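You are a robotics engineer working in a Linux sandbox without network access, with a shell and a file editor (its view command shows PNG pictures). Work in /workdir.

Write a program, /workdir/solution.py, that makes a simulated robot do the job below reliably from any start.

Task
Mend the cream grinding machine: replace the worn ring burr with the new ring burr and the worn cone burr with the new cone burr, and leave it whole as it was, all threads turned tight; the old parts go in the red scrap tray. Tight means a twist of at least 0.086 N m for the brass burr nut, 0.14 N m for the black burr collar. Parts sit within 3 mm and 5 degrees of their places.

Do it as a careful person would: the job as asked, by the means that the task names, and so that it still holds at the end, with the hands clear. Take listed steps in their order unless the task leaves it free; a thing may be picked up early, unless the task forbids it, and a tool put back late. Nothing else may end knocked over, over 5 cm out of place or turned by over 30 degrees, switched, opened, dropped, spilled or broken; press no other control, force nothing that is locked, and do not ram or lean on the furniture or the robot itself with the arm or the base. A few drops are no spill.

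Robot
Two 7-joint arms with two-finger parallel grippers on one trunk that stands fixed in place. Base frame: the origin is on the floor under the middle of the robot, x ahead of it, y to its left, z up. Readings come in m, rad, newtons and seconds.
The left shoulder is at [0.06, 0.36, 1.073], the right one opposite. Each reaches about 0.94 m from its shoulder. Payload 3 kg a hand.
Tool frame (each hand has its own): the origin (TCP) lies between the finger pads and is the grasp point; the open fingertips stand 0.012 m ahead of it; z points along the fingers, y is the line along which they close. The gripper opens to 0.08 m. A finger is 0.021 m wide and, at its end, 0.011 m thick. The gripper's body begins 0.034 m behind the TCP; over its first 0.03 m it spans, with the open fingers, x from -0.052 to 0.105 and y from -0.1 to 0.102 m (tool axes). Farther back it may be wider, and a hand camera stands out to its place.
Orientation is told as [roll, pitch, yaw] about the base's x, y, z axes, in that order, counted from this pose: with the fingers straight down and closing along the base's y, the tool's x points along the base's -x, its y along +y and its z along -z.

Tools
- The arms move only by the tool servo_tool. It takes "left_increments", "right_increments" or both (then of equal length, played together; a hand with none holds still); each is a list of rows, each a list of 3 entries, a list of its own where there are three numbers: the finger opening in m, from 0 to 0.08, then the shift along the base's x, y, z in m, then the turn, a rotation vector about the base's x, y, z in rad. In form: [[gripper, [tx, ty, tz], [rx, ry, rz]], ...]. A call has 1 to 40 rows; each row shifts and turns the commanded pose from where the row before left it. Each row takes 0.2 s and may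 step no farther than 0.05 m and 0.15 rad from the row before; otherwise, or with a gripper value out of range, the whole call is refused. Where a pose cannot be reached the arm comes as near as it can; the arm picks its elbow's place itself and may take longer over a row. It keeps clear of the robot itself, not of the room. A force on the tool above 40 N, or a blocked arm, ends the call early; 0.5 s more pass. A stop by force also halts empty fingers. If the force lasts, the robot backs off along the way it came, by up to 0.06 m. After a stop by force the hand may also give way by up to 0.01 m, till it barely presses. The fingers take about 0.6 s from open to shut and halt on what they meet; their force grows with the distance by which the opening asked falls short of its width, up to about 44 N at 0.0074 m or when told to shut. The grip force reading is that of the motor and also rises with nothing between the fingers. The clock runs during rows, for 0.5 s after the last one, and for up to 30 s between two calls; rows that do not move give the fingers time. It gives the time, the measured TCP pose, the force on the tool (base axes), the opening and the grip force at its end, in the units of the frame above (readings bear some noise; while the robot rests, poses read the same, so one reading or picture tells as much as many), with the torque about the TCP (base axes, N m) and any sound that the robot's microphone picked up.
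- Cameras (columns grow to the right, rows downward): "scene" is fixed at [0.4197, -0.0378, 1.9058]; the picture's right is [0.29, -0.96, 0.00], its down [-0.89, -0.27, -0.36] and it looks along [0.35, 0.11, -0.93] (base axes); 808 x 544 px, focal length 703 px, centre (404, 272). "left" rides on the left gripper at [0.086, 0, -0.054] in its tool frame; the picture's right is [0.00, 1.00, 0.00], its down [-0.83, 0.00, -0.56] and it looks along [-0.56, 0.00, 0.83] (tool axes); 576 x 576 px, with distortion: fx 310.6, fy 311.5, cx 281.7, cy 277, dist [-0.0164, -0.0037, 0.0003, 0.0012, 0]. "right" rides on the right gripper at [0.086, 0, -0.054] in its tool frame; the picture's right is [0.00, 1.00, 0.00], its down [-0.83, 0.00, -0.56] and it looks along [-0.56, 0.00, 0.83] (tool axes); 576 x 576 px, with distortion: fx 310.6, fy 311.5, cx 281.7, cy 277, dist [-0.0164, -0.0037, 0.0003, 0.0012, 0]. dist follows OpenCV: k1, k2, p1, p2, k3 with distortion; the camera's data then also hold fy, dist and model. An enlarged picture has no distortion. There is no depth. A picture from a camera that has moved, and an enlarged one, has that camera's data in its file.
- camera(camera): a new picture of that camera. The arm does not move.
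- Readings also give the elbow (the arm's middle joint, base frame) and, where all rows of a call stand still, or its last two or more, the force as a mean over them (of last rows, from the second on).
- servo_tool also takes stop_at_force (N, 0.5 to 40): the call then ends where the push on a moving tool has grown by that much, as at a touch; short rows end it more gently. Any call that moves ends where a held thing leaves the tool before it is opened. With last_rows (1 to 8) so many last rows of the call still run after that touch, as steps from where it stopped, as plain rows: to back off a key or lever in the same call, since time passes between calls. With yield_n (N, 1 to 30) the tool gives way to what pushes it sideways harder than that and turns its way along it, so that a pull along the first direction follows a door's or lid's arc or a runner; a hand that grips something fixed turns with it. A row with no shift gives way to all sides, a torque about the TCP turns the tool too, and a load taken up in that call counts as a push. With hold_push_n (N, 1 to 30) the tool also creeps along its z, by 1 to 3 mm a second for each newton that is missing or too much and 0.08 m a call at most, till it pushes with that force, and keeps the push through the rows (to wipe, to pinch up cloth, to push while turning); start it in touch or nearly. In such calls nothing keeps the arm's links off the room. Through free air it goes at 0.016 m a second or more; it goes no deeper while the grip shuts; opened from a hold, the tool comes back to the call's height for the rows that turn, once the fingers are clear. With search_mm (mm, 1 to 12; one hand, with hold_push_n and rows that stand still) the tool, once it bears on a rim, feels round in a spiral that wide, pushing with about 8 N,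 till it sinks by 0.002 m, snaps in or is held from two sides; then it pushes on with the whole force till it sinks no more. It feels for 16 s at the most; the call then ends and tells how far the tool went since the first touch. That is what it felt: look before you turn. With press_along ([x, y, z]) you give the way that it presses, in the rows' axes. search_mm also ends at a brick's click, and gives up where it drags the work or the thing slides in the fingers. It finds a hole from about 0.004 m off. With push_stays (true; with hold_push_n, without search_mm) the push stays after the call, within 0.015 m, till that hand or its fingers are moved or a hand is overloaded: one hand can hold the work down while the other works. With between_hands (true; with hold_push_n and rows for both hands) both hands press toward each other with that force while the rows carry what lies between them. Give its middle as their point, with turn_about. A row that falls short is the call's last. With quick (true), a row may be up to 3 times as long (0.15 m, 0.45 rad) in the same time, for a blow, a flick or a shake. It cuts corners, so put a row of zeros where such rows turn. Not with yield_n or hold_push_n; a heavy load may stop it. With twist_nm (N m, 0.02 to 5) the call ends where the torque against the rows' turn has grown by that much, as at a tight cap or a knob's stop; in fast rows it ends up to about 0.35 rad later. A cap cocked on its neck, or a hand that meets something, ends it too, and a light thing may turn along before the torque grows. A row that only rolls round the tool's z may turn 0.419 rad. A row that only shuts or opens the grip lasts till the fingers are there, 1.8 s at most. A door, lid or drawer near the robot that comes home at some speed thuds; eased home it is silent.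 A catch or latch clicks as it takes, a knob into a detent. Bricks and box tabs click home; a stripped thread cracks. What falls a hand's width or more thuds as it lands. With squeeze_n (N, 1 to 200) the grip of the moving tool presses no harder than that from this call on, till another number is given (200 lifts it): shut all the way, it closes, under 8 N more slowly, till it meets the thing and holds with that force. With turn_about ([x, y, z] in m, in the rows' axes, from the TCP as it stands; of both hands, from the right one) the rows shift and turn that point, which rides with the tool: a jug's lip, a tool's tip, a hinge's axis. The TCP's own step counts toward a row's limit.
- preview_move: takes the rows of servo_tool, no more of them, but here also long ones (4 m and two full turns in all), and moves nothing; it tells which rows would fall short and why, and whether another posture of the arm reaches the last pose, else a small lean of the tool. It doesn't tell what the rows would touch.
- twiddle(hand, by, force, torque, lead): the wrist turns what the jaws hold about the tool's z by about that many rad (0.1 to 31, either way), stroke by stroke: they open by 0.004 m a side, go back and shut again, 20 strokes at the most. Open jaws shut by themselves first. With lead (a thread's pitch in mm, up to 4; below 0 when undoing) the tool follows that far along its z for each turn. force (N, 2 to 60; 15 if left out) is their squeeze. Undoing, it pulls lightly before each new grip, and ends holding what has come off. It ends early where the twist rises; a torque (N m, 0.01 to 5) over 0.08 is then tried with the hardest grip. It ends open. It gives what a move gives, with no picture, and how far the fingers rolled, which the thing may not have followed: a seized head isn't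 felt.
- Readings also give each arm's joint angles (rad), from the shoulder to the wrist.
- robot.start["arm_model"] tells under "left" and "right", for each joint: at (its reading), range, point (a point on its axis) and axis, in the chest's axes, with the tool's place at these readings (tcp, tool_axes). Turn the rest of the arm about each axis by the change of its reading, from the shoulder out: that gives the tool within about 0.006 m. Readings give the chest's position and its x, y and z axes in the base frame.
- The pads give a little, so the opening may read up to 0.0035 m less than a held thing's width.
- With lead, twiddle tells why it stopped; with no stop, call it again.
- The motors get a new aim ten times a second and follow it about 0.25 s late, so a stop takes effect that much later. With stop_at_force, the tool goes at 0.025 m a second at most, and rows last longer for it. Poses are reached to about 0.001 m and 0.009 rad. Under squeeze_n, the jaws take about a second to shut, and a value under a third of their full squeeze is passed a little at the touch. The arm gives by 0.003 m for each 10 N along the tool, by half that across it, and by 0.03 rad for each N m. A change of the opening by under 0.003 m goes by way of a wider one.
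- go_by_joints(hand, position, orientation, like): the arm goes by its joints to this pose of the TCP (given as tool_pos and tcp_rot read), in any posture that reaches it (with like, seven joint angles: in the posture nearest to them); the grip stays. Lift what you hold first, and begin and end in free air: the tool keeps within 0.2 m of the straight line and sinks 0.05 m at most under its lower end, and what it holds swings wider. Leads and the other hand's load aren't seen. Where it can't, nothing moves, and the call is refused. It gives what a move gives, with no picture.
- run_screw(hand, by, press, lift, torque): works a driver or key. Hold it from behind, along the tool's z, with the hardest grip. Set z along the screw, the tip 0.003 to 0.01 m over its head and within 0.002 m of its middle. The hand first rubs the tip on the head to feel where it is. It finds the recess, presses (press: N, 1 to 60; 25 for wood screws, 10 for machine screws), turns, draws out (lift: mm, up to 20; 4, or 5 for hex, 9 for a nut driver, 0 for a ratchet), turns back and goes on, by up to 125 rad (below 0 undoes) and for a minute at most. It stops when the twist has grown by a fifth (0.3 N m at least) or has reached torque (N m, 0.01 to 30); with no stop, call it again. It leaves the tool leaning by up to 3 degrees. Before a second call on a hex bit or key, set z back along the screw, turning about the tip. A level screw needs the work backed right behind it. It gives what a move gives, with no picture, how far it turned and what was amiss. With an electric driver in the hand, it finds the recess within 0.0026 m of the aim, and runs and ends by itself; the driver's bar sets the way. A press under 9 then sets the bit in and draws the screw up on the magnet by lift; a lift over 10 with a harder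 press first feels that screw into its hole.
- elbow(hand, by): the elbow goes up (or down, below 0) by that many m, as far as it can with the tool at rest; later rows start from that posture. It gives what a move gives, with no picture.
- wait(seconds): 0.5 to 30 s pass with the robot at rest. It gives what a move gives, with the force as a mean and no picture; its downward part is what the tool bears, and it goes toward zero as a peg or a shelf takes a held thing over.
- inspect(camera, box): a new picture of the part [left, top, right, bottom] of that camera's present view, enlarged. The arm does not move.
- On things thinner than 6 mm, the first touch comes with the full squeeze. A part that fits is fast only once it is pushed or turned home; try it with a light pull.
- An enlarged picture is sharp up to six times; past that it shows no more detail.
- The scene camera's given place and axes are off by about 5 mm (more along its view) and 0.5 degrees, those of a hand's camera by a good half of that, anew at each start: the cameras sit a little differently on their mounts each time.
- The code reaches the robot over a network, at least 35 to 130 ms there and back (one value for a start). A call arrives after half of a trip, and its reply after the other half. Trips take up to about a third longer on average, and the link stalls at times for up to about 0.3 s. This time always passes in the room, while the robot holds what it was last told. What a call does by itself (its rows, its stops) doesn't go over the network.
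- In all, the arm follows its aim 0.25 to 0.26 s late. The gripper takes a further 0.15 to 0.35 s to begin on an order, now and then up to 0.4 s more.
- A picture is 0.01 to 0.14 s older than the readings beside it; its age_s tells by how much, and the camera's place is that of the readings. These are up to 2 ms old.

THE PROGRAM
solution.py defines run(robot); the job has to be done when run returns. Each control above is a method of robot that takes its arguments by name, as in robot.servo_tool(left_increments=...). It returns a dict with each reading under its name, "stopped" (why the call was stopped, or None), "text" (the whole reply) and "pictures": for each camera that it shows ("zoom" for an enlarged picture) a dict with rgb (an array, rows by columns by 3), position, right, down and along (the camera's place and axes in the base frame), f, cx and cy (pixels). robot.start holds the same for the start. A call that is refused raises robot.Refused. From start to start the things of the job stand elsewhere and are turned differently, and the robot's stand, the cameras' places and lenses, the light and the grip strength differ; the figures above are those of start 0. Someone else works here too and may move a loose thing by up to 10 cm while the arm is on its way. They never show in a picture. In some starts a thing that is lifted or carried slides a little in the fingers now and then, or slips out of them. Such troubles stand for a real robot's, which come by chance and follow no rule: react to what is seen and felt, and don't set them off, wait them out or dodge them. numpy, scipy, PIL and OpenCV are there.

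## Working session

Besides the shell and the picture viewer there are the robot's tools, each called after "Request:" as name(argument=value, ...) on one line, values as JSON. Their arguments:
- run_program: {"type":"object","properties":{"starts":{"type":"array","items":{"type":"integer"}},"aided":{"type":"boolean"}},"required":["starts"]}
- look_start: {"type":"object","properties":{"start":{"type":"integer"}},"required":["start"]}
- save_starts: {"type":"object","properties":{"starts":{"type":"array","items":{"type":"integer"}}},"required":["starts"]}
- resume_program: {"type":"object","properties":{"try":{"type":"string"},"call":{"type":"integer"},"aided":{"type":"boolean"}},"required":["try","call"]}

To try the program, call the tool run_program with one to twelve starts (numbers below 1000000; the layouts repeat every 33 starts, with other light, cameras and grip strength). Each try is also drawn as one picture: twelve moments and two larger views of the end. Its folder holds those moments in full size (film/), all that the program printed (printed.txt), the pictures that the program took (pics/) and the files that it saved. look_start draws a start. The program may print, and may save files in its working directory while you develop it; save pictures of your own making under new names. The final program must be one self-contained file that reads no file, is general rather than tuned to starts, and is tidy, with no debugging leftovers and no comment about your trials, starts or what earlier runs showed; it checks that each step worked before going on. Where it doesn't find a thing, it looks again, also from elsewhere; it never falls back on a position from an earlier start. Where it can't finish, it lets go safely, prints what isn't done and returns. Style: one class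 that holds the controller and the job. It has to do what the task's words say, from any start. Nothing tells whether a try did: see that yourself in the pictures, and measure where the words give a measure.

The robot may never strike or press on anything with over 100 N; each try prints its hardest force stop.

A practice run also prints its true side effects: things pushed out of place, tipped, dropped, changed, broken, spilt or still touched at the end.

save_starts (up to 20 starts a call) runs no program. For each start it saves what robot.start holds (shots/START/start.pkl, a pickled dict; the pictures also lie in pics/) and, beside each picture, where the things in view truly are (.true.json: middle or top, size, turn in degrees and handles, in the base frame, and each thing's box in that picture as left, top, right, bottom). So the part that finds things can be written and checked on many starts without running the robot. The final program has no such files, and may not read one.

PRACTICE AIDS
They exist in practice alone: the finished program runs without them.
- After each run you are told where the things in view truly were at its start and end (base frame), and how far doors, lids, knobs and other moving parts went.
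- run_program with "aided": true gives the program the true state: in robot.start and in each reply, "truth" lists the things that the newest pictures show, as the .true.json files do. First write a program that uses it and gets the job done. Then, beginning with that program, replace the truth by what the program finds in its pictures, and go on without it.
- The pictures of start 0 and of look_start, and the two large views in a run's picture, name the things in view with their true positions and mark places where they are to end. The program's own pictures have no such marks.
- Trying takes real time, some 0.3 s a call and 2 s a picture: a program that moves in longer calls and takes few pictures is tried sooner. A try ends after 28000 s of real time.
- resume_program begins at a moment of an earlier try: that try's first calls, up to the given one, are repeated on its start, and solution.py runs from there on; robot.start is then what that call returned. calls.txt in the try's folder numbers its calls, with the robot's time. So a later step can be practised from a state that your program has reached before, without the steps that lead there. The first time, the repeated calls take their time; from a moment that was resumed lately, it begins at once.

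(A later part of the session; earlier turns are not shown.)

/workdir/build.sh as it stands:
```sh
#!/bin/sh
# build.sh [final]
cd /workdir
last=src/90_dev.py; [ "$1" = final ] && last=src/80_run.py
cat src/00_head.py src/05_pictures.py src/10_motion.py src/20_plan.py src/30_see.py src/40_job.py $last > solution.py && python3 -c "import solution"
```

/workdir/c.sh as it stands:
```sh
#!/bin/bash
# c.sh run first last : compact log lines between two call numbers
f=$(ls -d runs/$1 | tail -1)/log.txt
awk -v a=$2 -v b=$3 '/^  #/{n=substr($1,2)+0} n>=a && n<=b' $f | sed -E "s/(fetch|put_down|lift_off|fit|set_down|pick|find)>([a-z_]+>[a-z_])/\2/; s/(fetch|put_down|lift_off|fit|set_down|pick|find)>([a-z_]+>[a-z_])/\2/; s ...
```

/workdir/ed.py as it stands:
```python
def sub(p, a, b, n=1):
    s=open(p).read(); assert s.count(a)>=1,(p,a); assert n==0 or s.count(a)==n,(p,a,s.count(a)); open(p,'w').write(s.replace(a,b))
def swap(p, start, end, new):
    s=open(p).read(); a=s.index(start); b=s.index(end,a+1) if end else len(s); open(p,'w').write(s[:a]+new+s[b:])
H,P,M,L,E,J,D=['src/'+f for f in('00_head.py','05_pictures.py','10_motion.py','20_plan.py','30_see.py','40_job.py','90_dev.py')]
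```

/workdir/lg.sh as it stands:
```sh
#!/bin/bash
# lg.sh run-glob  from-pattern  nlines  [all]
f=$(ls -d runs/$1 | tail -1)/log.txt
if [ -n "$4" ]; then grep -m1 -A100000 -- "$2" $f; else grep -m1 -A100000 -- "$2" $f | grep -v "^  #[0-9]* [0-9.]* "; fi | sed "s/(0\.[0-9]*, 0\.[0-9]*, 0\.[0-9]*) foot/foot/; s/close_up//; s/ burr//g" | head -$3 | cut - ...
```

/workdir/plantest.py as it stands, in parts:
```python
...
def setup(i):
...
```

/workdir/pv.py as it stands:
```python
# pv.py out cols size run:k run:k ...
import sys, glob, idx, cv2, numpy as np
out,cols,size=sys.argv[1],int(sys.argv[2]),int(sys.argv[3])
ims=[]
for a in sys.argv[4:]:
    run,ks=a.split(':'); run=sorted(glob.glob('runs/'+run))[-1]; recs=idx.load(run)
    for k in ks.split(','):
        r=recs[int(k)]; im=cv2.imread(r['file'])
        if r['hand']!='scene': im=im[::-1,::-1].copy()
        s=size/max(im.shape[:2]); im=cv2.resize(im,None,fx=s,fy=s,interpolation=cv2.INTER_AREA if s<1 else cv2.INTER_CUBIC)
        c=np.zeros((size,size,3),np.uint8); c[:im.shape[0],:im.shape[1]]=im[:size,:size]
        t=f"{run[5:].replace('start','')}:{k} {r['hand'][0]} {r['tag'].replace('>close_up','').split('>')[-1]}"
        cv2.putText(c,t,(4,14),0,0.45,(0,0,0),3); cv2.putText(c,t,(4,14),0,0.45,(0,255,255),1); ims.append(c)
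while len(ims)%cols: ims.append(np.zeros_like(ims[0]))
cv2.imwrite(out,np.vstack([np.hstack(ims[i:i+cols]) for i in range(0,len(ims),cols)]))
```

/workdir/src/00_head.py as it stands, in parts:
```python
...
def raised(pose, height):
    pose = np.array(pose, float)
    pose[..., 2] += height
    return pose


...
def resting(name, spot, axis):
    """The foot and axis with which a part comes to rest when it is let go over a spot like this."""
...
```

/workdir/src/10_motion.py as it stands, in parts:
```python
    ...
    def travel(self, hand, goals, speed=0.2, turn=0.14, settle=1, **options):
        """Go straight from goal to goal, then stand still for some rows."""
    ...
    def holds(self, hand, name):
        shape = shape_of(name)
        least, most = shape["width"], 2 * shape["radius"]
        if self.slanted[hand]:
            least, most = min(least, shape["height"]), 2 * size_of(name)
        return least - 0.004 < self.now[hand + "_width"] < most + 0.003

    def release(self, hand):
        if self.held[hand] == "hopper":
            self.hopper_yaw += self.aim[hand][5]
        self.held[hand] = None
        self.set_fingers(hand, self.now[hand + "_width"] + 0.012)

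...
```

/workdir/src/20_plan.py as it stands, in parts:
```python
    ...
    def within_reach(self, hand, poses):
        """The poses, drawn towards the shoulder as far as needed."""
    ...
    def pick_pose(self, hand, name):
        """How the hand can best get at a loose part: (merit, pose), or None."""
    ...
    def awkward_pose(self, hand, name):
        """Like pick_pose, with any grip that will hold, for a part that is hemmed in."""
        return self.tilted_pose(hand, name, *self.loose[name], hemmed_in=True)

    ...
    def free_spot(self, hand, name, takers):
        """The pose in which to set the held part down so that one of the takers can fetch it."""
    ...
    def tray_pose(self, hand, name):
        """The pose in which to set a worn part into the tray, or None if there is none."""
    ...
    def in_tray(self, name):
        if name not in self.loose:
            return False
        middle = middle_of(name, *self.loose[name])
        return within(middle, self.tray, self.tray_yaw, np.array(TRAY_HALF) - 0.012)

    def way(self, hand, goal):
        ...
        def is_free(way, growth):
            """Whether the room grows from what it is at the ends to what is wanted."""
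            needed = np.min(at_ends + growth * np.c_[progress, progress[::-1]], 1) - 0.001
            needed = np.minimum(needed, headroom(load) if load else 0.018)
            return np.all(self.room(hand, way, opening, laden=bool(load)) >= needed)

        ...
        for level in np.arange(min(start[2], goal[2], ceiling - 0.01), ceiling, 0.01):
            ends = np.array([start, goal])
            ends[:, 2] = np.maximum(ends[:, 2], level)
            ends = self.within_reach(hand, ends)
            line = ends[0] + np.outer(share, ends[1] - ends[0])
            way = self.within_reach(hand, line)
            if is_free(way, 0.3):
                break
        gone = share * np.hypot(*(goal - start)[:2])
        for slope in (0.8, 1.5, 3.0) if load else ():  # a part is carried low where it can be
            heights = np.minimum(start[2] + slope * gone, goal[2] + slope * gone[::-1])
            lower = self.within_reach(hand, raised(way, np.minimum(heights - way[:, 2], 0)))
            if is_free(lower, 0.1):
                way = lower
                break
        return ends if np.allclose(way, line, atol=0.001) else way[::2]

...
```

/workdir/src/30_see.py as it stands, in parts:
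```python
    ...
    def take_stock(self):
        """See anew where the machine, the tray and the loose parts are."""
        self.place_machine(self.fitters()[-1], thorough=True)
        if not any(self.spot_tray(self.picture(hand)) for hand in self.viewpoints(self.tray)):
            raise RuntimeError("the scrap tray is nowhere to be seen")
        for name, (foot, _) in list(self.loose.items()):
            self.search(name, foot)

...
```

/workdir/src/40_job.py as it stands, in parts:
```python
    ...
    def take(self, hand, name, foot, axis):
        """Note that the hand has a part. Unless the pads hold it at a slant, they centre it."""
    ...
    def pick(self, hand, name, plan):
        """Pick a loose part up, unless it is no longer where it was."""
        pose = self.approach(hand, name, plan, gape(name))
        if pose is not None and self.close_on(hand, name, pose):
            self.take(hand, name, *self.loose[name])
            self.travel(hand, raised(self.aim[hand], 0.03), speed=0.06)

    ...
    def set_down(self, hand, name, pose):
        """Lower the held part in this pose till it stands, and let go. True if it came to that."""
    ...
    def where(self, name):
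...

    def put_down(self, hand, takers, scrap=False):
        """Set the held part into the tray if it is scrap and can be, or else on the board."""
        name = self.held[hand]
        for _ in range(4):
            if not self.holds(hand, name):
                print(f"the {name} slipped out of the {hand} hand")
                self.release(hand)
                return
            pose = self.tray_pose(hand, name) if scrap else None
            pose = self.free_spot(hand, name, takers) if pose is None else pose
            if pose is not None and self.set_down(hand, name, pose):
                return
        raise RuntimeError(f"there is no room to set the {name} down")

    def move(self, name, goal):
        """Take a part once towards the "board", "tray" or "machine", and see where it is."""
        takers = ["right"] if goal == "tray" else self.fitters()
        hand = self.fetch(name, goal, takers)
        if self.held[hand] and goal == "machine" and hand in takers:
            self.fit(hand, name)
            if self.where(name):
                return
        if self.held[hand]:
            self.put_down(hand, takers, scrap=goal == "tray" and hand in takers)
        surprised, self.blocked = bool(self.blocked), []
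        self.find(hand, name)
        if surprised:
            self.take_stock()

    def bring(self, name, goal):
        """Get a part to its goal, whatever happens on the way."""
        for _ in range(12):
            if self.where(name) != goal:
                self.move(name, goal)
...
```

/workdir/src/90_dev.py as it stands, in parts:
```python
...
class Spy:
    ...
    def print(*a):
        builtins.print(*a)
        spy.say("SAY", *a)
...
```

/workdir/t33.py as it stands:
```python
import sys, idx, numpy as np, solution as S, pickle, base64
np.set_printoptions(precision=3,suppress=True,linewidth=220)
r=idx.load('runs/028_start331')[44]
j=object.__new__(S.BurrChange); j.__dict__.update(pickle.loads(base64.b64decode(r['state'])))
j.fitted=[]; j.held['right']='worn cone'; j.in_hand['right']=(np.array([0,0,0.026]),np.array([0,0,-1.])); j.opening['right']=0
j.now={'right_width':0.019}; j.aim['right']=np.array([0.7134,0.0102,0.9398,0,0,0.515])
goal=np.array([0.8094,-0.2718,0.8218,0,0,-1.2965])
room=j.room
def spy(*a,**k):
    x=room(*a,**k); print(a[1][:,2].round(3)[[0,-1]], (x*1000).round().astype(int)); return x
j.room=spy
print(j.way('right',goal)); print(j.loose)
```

```bash
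cd /workdir && cat > /tmp/e.py <<'EOF'
from ed import *
swap(L,'''        gone = share * np.hypot''','''        return ends if''','''        gone = share[::2] * np.hypot(*(goal - start)[:2])
        for flat, slope in itertools.product((0.12, 0.08, 0.04, 0.0), (1, 3)) if load else ():
            # A part is carried low where it can be, and comes in level.
            sinking = np.maximum(slope * (gone[::-1] - flat), np.minimum(gone[::-1], 0.005))
            heights = np.minimum(start[2] + slope * gone, goal[2] + sinking)
            heights = np.minimum(np.interp(share, share[::2], heights), way[:, 2])
            lower = self.within_reach(hand, raised(way, heights - way[:, 2]))
            if is_free(lower, 0.1):
                way = lower
                break
''')
swap(J,'    def put_down(','    def move(','''    def put_down(self, hand, takers, scrap=False):
        """Set the held part into the tray if it is scrap and can be, or else on the board.

        False if it slipped out of the hand first."""
        name = self.held[hand]
        for _ in range(4):
            if not self.holds(hand, name):
                print(f"the {name} slipped out of the {hand} hand")
                self.release(hand)
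                return False
            pose = self.tray_pose(hand, name) if scrap else None
            pose = self.free_spot(hand, name, takers) if pose is None else pose
            if pose is not None and self.set_down(hand, name, pose):
                return True
        raise RuntimeError(f"there is no room to set the {name} down")

''')
sub(J,'''        if self.held[hand]:
            self.put_down(hand, takers, scrap=goal == "tray" and hand in takers)
''','''        scrap = goal == "tray" and hand in takers
        fell = self.held[hand] and not self.put_down(hand, takers, scrap)
''')
sub(J,'''            self.take_stock()

    def bring''','''            self.take_stock()
        if fell and self.where(name) == goal == "tray" \\
                and (self.pick_pose("right", name) or self.awkward_pose("right", name)):
            self.move(name, goal)  # to lay it there properly

    def bring''')
sub(J,'''            self.take(hand, name, *self.loose[name])
            self.travel(hand, raised(self.aim[hand], 0.03), speed=0.06)''','''            height = 0.09 if self.in_tray(name) else 0.03
            self.take(hand, name, *self.loose[name])
            self.travel(hand, self.within_reach(hand, raised(self.aim[hand], height)), speed=0.06)''')
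EOF
python3 /tmp/e.py; sh build.sh; python3 t33.py | tail -15 | cut -c1-120; cat > cover3.py <<'EOF'
import sys,time,numpy as np,solution as S,plantest
j=plantest.setup(int(sys.argv[1])); j.loose={}; j.fitted=['worn cone','nut']; name='worn ring'
for kind,axis in {'up':S.UP,'down':-S.UP,'d':np.array([.7071,.7071,0])}.items():
  for x in (0.02,0.01,0,-0.01,-0.02):
    row=''
    for y in (0.04,0.03,0.015,0,-0.015,-0.03,-0.04):
        spot=j.tray+(x,y,0.004); j.loose={name:S.resting(name,spot,axis)}
        row+='o' if j.pick_pose('right',name) else 'a' if j.awkward_pose('right',name) else '.'
    print(kind,x,row,flush=True)
EOF
(python3 cover3.py 0 > c1.out &  python3 cover3.py 1 > c2.out; wait); paste c1.out c2.out
```

```text
[0.94  0.822] [13 25 26 31 38 42 35 25 25 30 36 33 22 22 23 23 23 21 21 21 21 21 17 14 11]
[[ 0.713  0.01   0.94   0.     0.     0.515]
 [ 0.721 -0.013  0.952  0.     0.     0.364]
 [ 0.729 -0.037  0.95   0.     0.     0.213]
 [ 0.737 -0.06   0.925  0.     0.     0.062]
 [ 0.745 -0.084  0.9    0.     0.    -0.089]
 [ 0.753 -0.107  0.876  0.     0.    -0.24 ]
 [ 0.761 -0.131  0.851  0.     0.    -0.391]
 [ 0.769 -0.154  0.827  0.     0.    -0.542]
 [ 0.777 -0.178  0.827  0.     0.    -0.693]
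 [ 0.785 -0.201  0.827  0.     0.    -0.844]
 [ 0.793 -0.225  0.827  0.     0.    -0.995]
 [ 0.801 -0.248  0.827  0.     0.    -1.146]
 [ 0.809 -0.272  0.822  0.     0.    -1.296]]
{'new ring': (array([0.727, 0.151, 0.752]), array([0., 0., 1.])), 'new cone': (array([0.575, 0.127, 0.748]), array([-0.6
up 0.02 ..ooo..	up 0.02 .aoooa.
up 0.01 aaoooaa	up 0.01 aaoooaa
up 0 aoooooa	up 0 aoooooa
up -0.01 .ooooo.	up -0.01 aooooaa
up -0.02 .aoooa.	up -0.02 .aoooa.
down 0.02 ..ooo..	down 0.02 ..ooo..
down 0.01 .aoooa.	down 0.01 .aoooa.
down 0 .ooooo.	down 0 .ooooo.
down -0.01 .aoooa.	down -0.01 .aoooa.
down -0.02 ..ooo..	down -0.02 ..ooo..
d 0.02 aaaaaaa	d 0.02 aaaaaaa
d 0.01 aaaaaaa	d 0.01 aaaaaaa
d 0 aaooooa	d 0 aaooooa
d -0.01 aaooooa	d -0.01 aaooooa
d -0.02 aaaaaaa	d -0.02 aaaaaaa
```

```bash
cd /workdir && cat jumps.py; python3 jumps.py 2>&1 | tail -30 | cut -c1-200
```

```text
import json,glob,sys,numpy as np
for run in sorted(sum([glob.glob('runs/'+g) for g in sys.argv[1:]],[])):
    last={}; washeld=set(); out=[]
    try: L=open(run+'/index.jsonl').readlines()
    except: continue
    for l in L:
        r=json.loads(l)
        for t in r.get('truth') or []:
            n=t['name']
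            if 'centre' not in t or not any(k in n for k in('burr','machine','tray','hopper')) or 'lid' in n: continue
            c=np.array(t['centre'])
            if n in last and np.linalg.norm(c-last[n][0])>0.008 and abs(c[2]-last[n][0][2])<0.015 and c[2]<0.84 and last[n][0][2]<0.79+0.05*('machine' in n):
                out.append(f"{n}:#{last[n][1]}-{r['call']} {last[n][0][:2]}->{c[:2]} {r['tag'].split('>')[1:3]}")
            last[n]=(c,r['call'])
    if out: print(run[5:],*out,sep='\n   ')
```

```bash
cd /workdir && python3 jumps.py '01[5-9]*' '02[1-4]*' 2>&1 | cut -c1-170 | head -70; ls -d runs/01[5-9]* runs/02[1-4]* | wc -l
```

```text
015_start103
   new cone burr:#208-215 [0.744 0.211]->[0.685 0.238] ['look_at', 'close_up']
017_start101
   worn ring burr:#122-126 [ 0.7   -0.095]->[ 0.696 -0.156] ['pick', 'approach']
   worn ring burr:#126-129 [ 0.696 -0.156]->[ 0.695 -0.175] ['search', 'spot_part']
019_start87
   new ring burr:#60-74 [0.819 0.008]->[0.818 0.   ] ['look_at', 'close_up']
021_start186
   new ring burr:#371-384 [0.819 0.008]->[0.817 0.154] ['look_at', 'close_up']
021_start219
   brass burr nut:#259-270 [ 0.793 -0.111]->[ 0.765 -0.131] ['search', 'spot_part']
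022_start7
   bean hopper:#69-80 [ 0.65  -0.158]->[ 0.633 -0.161] ['spot_part', 'picture']
023_start219
   new ring burr:#349-361 [0.819 0.008]->[0.817 0.143] ['find', 'look_at']
   bean hopper:#456-465 [ 0.649 -0.157]->[ 0.644 -0.149] ['find', 'search']
023_start237
   new cone burr:#217-220 [0.833 0.067]->[0.872 0.15 ] ['fetch', 'pick']
023_start250
   black burr collar:#404-414 [0.845 0.36 ]->[0.758 0.341] ['find', 'look_at']
024_start266
   brass burr nut:#211-293 [0.686 0.205]->[0.667 0.142] ['find', 'search']
024_start283
   new cone burr:#269-282 [0.679 0.19 ]->[0.665 0.267] ['find', 'look_at']
024_start285
   new ring burr:#401-411 [0.82  0.008]->[0.817 0.141] ['find', 'look_at']
024_start291
   brass burr nut:#191-271 [0.6   0.169]->[0.68 0.14] ['find', 'search']
73
```

```bash
cd /workdir && W=170 bash lg.sh 028_start341 "BEGIN bring new ring" 900 | grep "SAY\|BEGIN\|search\|find_on" | head -70; echo; W=190 bash lg.sh 028_start345 "BEGIN bring collar machine" 900 | grep "SAY\|BEGIN\|'black collar'" | head -20
```

```text
BEGIN bring new ring machine
BEGIN pick left new ring pick_pose
BEGIN fit left new ring
SAY DROPPED new ring [-0.0086  0.0808  0.1858]
SAY the new ring slipped out of the left hand
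BEGIN search new ring [ 0.7053 -0.0118  0.7519]
  #397 PIC 52 right right move>find>search>spot_part>picture
  #398 PIC 53 right zoom move>find>search>spot_part>look_at>
  #399 PIC 54 right zoom move>find>search>spot_part>look_at> cpu5.2
  #400 PIC 55 right zoom move>find>search>spot_part>look_at> cpu5.6
  #403 PIC 56 left left move>find>search>spot_part>picture
  #404 PIC 57 left zoom move>find>search>spot_part>look_at>
    -> search ['new ring'] None
BEGIN pick left collar pick_pose
BEGIN search hopper [ 0.6361 -0.2615  0.7515]
  #429 PIC 64 right zoom move>fetch>move>take_stock>search>look_at>
    -> search ['hopper'] None
BEGIN search collar [0.6979 0.0388 0.7517]
  #432 PIC 65 left zoom move>fetch>move>take_stock>search>look_at>
    -> search ['collar'] None
BEGIN search worn ring [ 0.8076 -0.2992  0.7557]
  #435 PIC 66 right zoom move>fetch>move>take_stock>search>look_at>
    -> search ['worn ring'] None
BEGIN search worn cone [ 0.8057 -0.3625  0.7558]
  #437 PIC 67 right zoom move>fetch>move>take_stock>search>look_at>
    -> search ['worn cone'] None
BEGIN search new ring [0.7063 0.0236 0.7586]
  #440 PIC 68 left zoom move>fetch>move>take_stock>search>look_at>
    -> search ['new ring'] None
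BEGIN pick left new ring awkward_pose
SAY DROPPED new ring [-0.0169  0.1367  0.0832]
BEGIN fit left new ring
SAY the new ring slipped out of the left hand
BEGIN search new ring [0.6972 0.0434 0.7519]
  #464 PIC 73 left left move>find>search>spot_part>picture
  #465 PIC 74 left zoom move>find>search>spot_part>look_at>
  #466 PIC 75 left zoom move>find>search>spot_part>look_at> cpu3.7
  #467 PIC 76 left zoom move>find>search>spot_part>look_at> cpu2.6
  #470 PIC 77 right right move>find>search>spot_part>picture
  #471 PIC 78 right zoom move>find>search>spot_part>look_at>
  #472 PIC 79 right zoom move>find>search>spot_part>look_at> cpu2.6
  #473 PIC 80 right zoom move>find>search>spot_part>look_at> cpu5.1
  #475 PIC 81 right right move>find>search>spot_part>picture
  #476 PIC 82 right zoom move>find>search>spot_part>look_at>
    -> search ['new ring'] None
BEGIN pick right collar pick_pose
BEGIN search hopper [ 0.6363 -0.2614  0.7514]
  #499 PIC 89 right zoom move>fetch>move>take_stock>search>look_at>
    -> search ['hopper'] None
BEGIN search collar [0.6988 0.039  0.7515]
  #502 PIC 90 left zoom move>fetch>move>take_stock>search>look_at>
    -> search ['collar'] None
BEGIN search worn ring [ 0.8077 -0.2995  0.7557]
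  #505 PIC 91 right zoom move>fetch>move>take_stock>search>look_at>
    -> search ['worn ring'] None
BEGIN search worn cone [ 0.8056 -0.3622  0.7558]
  #507 PIC 92 right zoom move>fetch>move>take_stock>search>look_at>
    -> search ['worn cone'] None
BEGIN search new ring [0.6871 0.0629 0.7523]
  #510 PIC 93 left zoom move>fetch>move>take_stock>search>look_at>
  #511 PIC 94 left left move>fetch>move>take_stock>search>spot_part>picture cpu3.9
  #512 PIC 95 left zoom move>fetch>move>take_stock>search>spot_part>look_at>
  #513 PIC 96 left zoom move>fetch>move>take_stock>search>spot_part>look_at> cpu3.6
  #514 PIC 97 left zoom move>fetch>move>take_stock>search>spot_part>look_at> cpu3.1
  #517 PIC 98 right right move>fetch>move>take_stock>search>spot_part>picture
  #518 PIC 99 right zoom move>fetch>move>take_stock>search>spot_part>look_at>
  #519 PIC 100 right zoom move>fetch>move>take_stock>search>spot_part>look_at> cpu2.8
  #520 PIC 101 right zoom move>fetch>move>take_stock>search>spot_part>look_at> cpu3.9
  #522 PIC 102 right right move>fetch>move>take_stock>search>spot_part>picture
  #523 PIC 103 right zoom move>fetch>move>take_stock>search>spot_part>look_at>

BEGIN bring collar machine
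BEGIN pick right collar pick_pose
      locate ['collar'] foot [ 0.7618 -0.0471  0.7823] moved [-0.1  0.8  2.5] lean 90.4 seen 0.91 [('black collar', [0.765, -0.066, 0.782], 0.743, 90)]
BEGIN fit right collar
BEGIN set_down right collar [ 0.657   0.1783  0.7842  0.     -0.45   -0.1978]
SAY DROPPED collar [-0.0562  0.169   0.1665]
SAY the collar slipped out of the right hand
BEGIN search collar [0.6571 0.1786 0.752 ]
SAY stopped: the collar is nowhere to be seen within reach
SAY not done: the collar to the machine, the hopper to the machine
```

```bash
cd /workdir && W=190 bash lg.sh 028_start351 "DROPPED worn ring" 1900 | grep "SAY\|BEGIN\|search\|find_on" | head -90
```

```text
SAY DROPPED worn ring [ 0.0597 -0.1757  0.1566]
SAY the worn ring slipped out of the right hand
BEGIN search worn ring [ 0.7734 -0.1657  0.7556]
  #141 PIC 47 right right move>find>search>spot_part>picture
  #142 PIC 48 right zoom move>find>search>spot_part>look_at>
    -> search ['worn ring'] None
BEGIN pick right worn ring pick_pose
BEGIN set_down right worn ring [ 0.8087 -0.2711  0.7793  0.      0.     -1.5388]
SAY DROPPED worn ring [ 0.0591 -0.1708  0.2035]
SAY the worn ring slipped out of the right hand
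BEGIN search worn ring [ 0.7725 -0.1604  0.7516]
  #157 PIC 50 right right move>find>search>spot_part>picture
  #158 PIC 51 right zoom move>find>search>spot_part>look_at>
    -> search ['worn ring'] None
BEGIN pick right worn ring pick_pose
BEGIN search new ring [0.819  0.0075 0.7514]
  #180 PIC 58 left zoom move>take_stock>search>look_at>
    -> search ['new ring'] None
BEGIN search new cone [0.5867 0.0596 0.7516]
  #183 PIC 59 left zoom move>take_stock>search>look_at>
    -> search ['new cone'] None
BEGIN search hopper [ 0.6486 -0.1582  0.7517]
  #186 PIC 60 right zoom move>take_stock>search>look_at>
    -> search ['hopper'] None
BEGIN search collar [0.6248 0.1779 0.7516]
  #189 PIC 61 left zoom move>take_stock>search>look_at>
    -> search ['collar'] None
BEGIN search worn ring [ 0.7668 -0.0911  0.7753]
  #192 PIC 62 right zoom move>take_stock>search>look_at>
    -> search ['worn ring'] None
BEGIN pick right worn ring pick_pose
SAY the worn ring slipped out of the right hand
BEGIN search worn ring [ 0.7685 -0.0921  0.7516]
  #203 PIC 64 right right move>find>search>spot_part>picture
  #204 PIC 65 right zoom move>find>search>spot_part>look_at>
    -> search ['worn ring'] None
BEGIN pick right worn ring pick_pose
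BEGIN set_down right worn ring [ 0.8094 -0.1999  0.7784  0.      0.      1.2287]
BEGIN bring nut board
BEGIN lift_off right nut
BEGIN set_down right nut [ 0.6012 -0.3023  0.7664  0.      0.      0.3947]
SAY the nut slipped out of the right hand
BEGIN search nut [ 0.6851 -0.0689  0.7516]
  #283 PIC 70 right right move>find>search>spot_part>picture
  #284 PIC 71 right zoom move>find>search>spot_part>look_at>
    -> search ['nut'] None
BEGIN bring worn cone tray
BEGIN lift_off right worn cone
BEGIN set_down right worn cone [ 0.8095 -0.2628  0.7817  0.      0.     -1.528 ]
BEGIN bring new cone machine
BEGIN pick left new cone pick_pose
BEGIN fit left new cone
  #329 PIC 78 left zoom move>fit>find_on_machine>look_at_machine>
    -> find_on_machine ['left', 'new cone'] True
BEGIN bring nut machine
BEGIN pick right nut awkward_pose
BEGIN fit right nut
BEGIN set_down right nut [ 0.6025 -0.3086  0.7732  0.      0.      1.6106]
BEGIN pick right nut pick_pose
BEGIN fit right nut
BEGIN set_down right nut [0.6085 0.2979 0.7673 0.     0.9    3.1055]
BEGIN pick left nut pick_pose
BEGIN fit left nut
SAY the nut holds against a twist of 0.11 N m or more
  #452 PIC 90 left zoom move>fit>find_on_machine>look_at_machine>
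    -> find_on_machine ['left', 'nut'] True
BEGIN bring new ring machine
BEGIN drag left new ring wall_pose
BEGIN pick left new ring pick_pose
BEGIN fit left new ring
  #493 PIC 97 left zoom move>fit>find_on_machine>look_at_machine>
    -> find_on_machine ['left', 'new ring'] True
BEGIN bring collar machine
BEGIN pick left collar pick_pose
BEGIN fit left collar
SAY DROPPED collar [0.     0.     0.2036]
SAY the collar slipped out of the left hand
  #514 PIC 100 left zoom move>find>find_on_machine>look_at_machine>
  #515 PIC 101 left zoom move>find>find_on_machine>look_at> cpu7.7
    -> find_on_machine ['left', 'collar'] False
BEGIN search collar [0.7128 0.0106 0.8636]
  #517 PIC 102 left left move>find>search>spot_part>picture
  #518 PIC 103 left zoom move>find>search>spot_part>look_at>
    -> search ['collar'] None
BEGIN pick left collar pick_pose
SAY DROPPED collar [0.0033 0.0936 0.0638]
BEGIN fit left collar
SAY the collar slipped out of the left hand
BEGIN search collar [0.7196 0.1047 0.7516]
  #536 PIC 106 left left move>find>search>spot_part>picture
```

```bash
cd /workdir && W=230 bash c.sh 028_start341 404 418 | grep -v "has_colour\|is_mist"; python3 pv.py v.png 4 320 028_start341:56,57,58,59,68,69,70,72
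```

```text
#404 PIC 57 left zoom move>search>spot_part>look_at
locate ['ring'] foot [0.7062 0.0349 0.7522] moved [2.5 7.  0.3] lean 7.6 seen 0.55 [('new ring',[0.698,0.039,0.795],0.768,37)]
locate ['ring'] foot [0.7063 0.0236 0.7586] moved [-0.4  0.4  0.5] lean 22.7 seen 0.69 [('new ring',[0.698,0.039,0.795],0.768,37)]
-> look_at ['left','new ring'] True
-> spot_part ['left','new ring'] True
-> search ['new ring'] None
BEGIN pick left collar pick_pose
#405 780.4 move>move>pick>approach l n1 p[0.6917,0.094,1.0346] e[-0.8,-3.3,-4.1] r[-0.005,0.302,-0.403] F[-0.32,-0.06,0.38] T-0.04 E[0.31,0.26,1.26] w0.08 g0.0   cpu26.2
#406 782.8 move>move>pick>approach>go l n9 p[0.6976,0.0388,0.8339] e[0.4,-1.7,-1.3] r[-0.003,0.003,-1.243] F[0.1,-0.26,-0.64] T0.0 E[0.33,0.26,1.23] w0.08 g0.0  
#407 PIC 58 left zoom move>move>pick>approach>look_at
locate ['collar'] foot [0.6982 0.0386 0.7517] moved [ 1.1 -1.9  0.6] lean 0.2 seen 0.62 [('black collar',[0.698,0.039,0.771],0.752,0)]
locate ['collar'] foot [0.6982 0.0386 0.7517] moved [ 0. -0. -0.] lean 0.2 seen 0.62 [('black collar',[0.698,0.039,0.771],0.752,0)]
locate ['collar'] foot [0.6981 0.0387 0.7518] moved [-0.1  0.1 -0.1] lean 0.0 seen 0.62 [('black collar',[0.698,0.039,0.771],0.752,0)]
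-> look_at ['left','collar'] True
#408 794.6 move>move>pick>close_on>feel_down>home_in l n3 p[0.699,0.0373,0.8329] e[0.9,-1.4,-2.3] r[-0.003,0.003,-1.243] F[0.18,-0.38,-0.21] T-0.01 E[0.33,0.26,1.23] w0.08 g0.2   cpu10.4
#409 795.6 move>move>pick>close_on>feel_down>home_in>trim l n2 p[0.6982,0.0374,0.8346] e[0.8,-2.4,-2.4] r[-0.003,0.003,-1.243] F[0.2,-0.2,0.4] T-0.01 E[0.33,0.27,1.23] w0.08 g0.0  
#410 796.6 move>move>pick>close_on>feel_down>home_in>trim l n2 p[0.6979,0.0374,0.8354] e[0.5,-3.2,-1.9] r[0.005,0.002,-1.243] F[-0.3,0.6,-0.5] T-0.03 E[0.33,0.27,1.23] w0.08 g0.2  
#411 797.6 move>move>pick>close_on>feel_down>home_in>trim l n2 p[0.6985,0.039,0.8352] e[1.0,-2.4,-1.9] r[0.003,-0.007,-1.243] F[-0.3,0.9,-0.7] T0.0 E[0.33,0.26,1.23] w0.08 g0.0  
#412 799.5 move>move>pick>close_on>feel_down>feel l n6 p[0.6976,0.0385,0.807] e[0.1,-2.9,-2.8] r[0.003,-0.007,-1.243] F[-0.8,0.4,0.6] T-0.02 E[0.34,0.27,1.22] w0.08 g0.0 
#413 801.6 move>move>pick>close_on>feel_down>feel l n7 p[0.6982,0.0387,0.7838] e[0.7,-2.7,5.2] r[0.003,-0.007,-1.243] F[-0.3,-0.6,0.2] T0.01 E[0.34,0.26,1.2] w0.08 g0.1 row 7: F; the commanded pose now lies on the row's line,as fa
#414 803.6 move>move>pick>close_on>back_up l n7 p[0.6984,0.04,0.843] e[0.9,-1.4,-0.8] r[0.003,-0.007,-1.243] F[0.03,0.11,-0.1] T0.01 E[0.33,0.27,1.24] w0.08 g0.1  
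#415 PIC 59 left zoom move>move>look_at
locate ['collar'] foot [0.698  0.0387 0.7515] moved [-0.1 -0.1 -0.3] lean 0.2 seen 0.63 [('black collar',[0.698,0.039,0.771],0.752,0)]
locate ['collar'] foot [0.6981 0.0386 0.7515] moved [ 0. -0. -0.] lean 0.2 seen 0.63 [('black collar',[0.698,0.039,0.771],0.752,0)]
locate ['collar'] foot [0.6979 0.0388 0.7517] moved [-0.1  0.2 -0.2] lean 0.0 seen 0.64 [('black collar',[0.698,0.039,0.771],0.752,0)]
-> look_at ['left','collar'] True
#416 816.0 move>move>take_stock>place_machine>look_at_machine r n1 p[0.6009,-0.4292,1.2721] e[0.9,-3.0,-0.9] r[0.0,0.002,0.002] F[-0.24,0.16,0.05] T0.03 E[0.13,-0.37,1.39] w0.0801 g0.0   cpu11.5
#417 819.3 move>move>take_stock>place_machine>look_at_machine>go>go l n13 p[0.6028,0.233,1.2714] e[2.8,-0.8,-1.6] r[-0.004,0.003,-0.007] F[-0.31,0.42,0.52] T0.0 E[0.15,0.34,1.39] w0.08 g0.1  
#418 822.5 move>move>take_stock>place_machine>look_at_machine>go r n13 p[0.715,-0.0948,0.9485] e[2.3,-4.3,0.6] r[0.002,0.002,0.389] F[0.27,0.67,-0.45] T-0.01 E[0.28,-0.25,1.28] w0.0801 g0.0  
```

View /workdir/v.png

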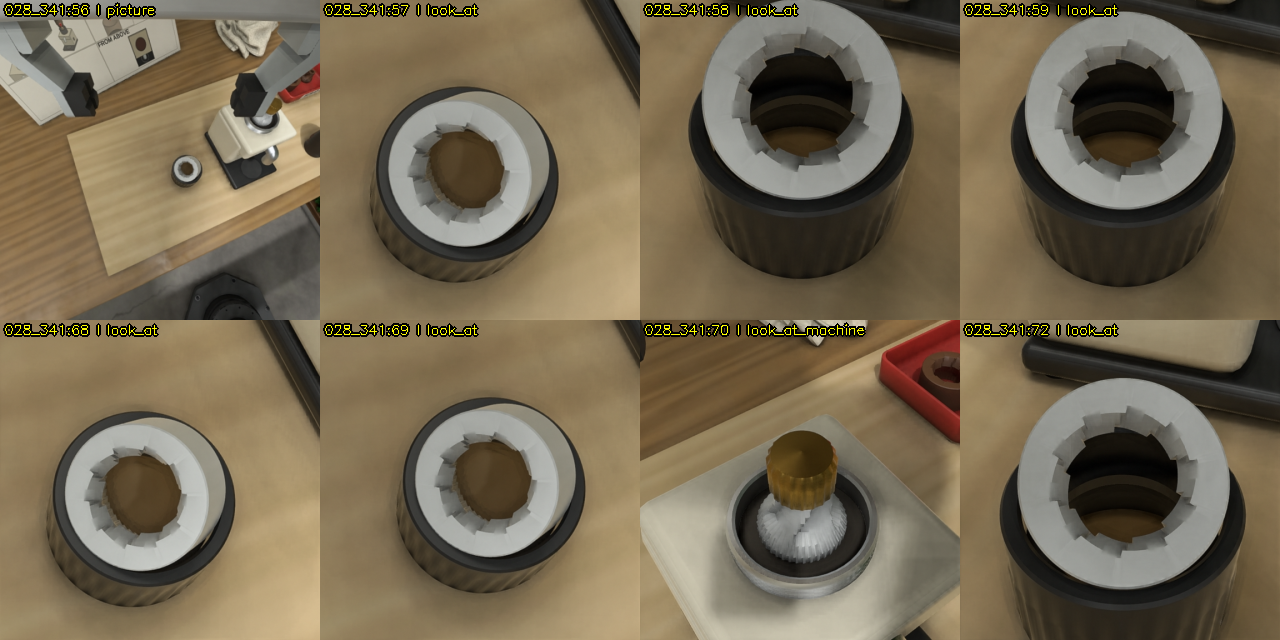

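```bash
cd /workdir && ls && ls runs | tail -8 && wc -l src/*.py && cat build.sh
```

```text
bf.py
build.sh
c.sh
c1.out
c2.out
cal.out
cal.pkl
col.pkl
col.py
col2.py
cover.py
cover2.py
cover3.py
dbg1.py
e1.py
e10.py
e2.py
e3.py
e4.py
e5.py
e6.py
e7.py
e8.py
e9.py
ed.py
elb.py
handview.py
idx.py
jumps.py
lg.sh
mkres.py
mont.py
my.py
o1
o2
off.py
old
pics
plan.out
plantest.py
pr.sh
prof.py
prof2.py
pv.py
rtest.py
runs
shots
slips.py
solution.py
src
start0
t1.py
t10.py
t11.py
t12.py
t13.py
t14.py
t15.py
t16.py
t2.py
t20.py
t21.py
t22.py
t23.py
t3.py
t30.py
t31.py
t32.py
t33.py
t4.py
t5.py
t6.py
t7.py
t8.py
t9.py
v
v.png
vis.py
x21.py
x22.py
x24.py
x25.py
xlib.py
028_start342
028_start345
028_start346
028_start351
028_start355
028_start357
028_start362
029_start331
   208 src/00_head.py
   360 src/05_pictures.py
   110 src/10_motion.py
   418 src/20_plan.py
   349 src/30_see.py
   380 src/40_job.py
     4 src/80_run.py
   111 src/90_dev.py
  1940 total
#!/bin/sh
# build.sh [final]
cd /workdir
last=src/90_dev.py; [ "$1" = final ] && last=src/80_run.py
cat src/00_head.py src/05_pictures.py src/10_motion.py src/20_plan.py src/30_see.py src/40_job.py $last > solution.py && python3 -c "import solution"
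```

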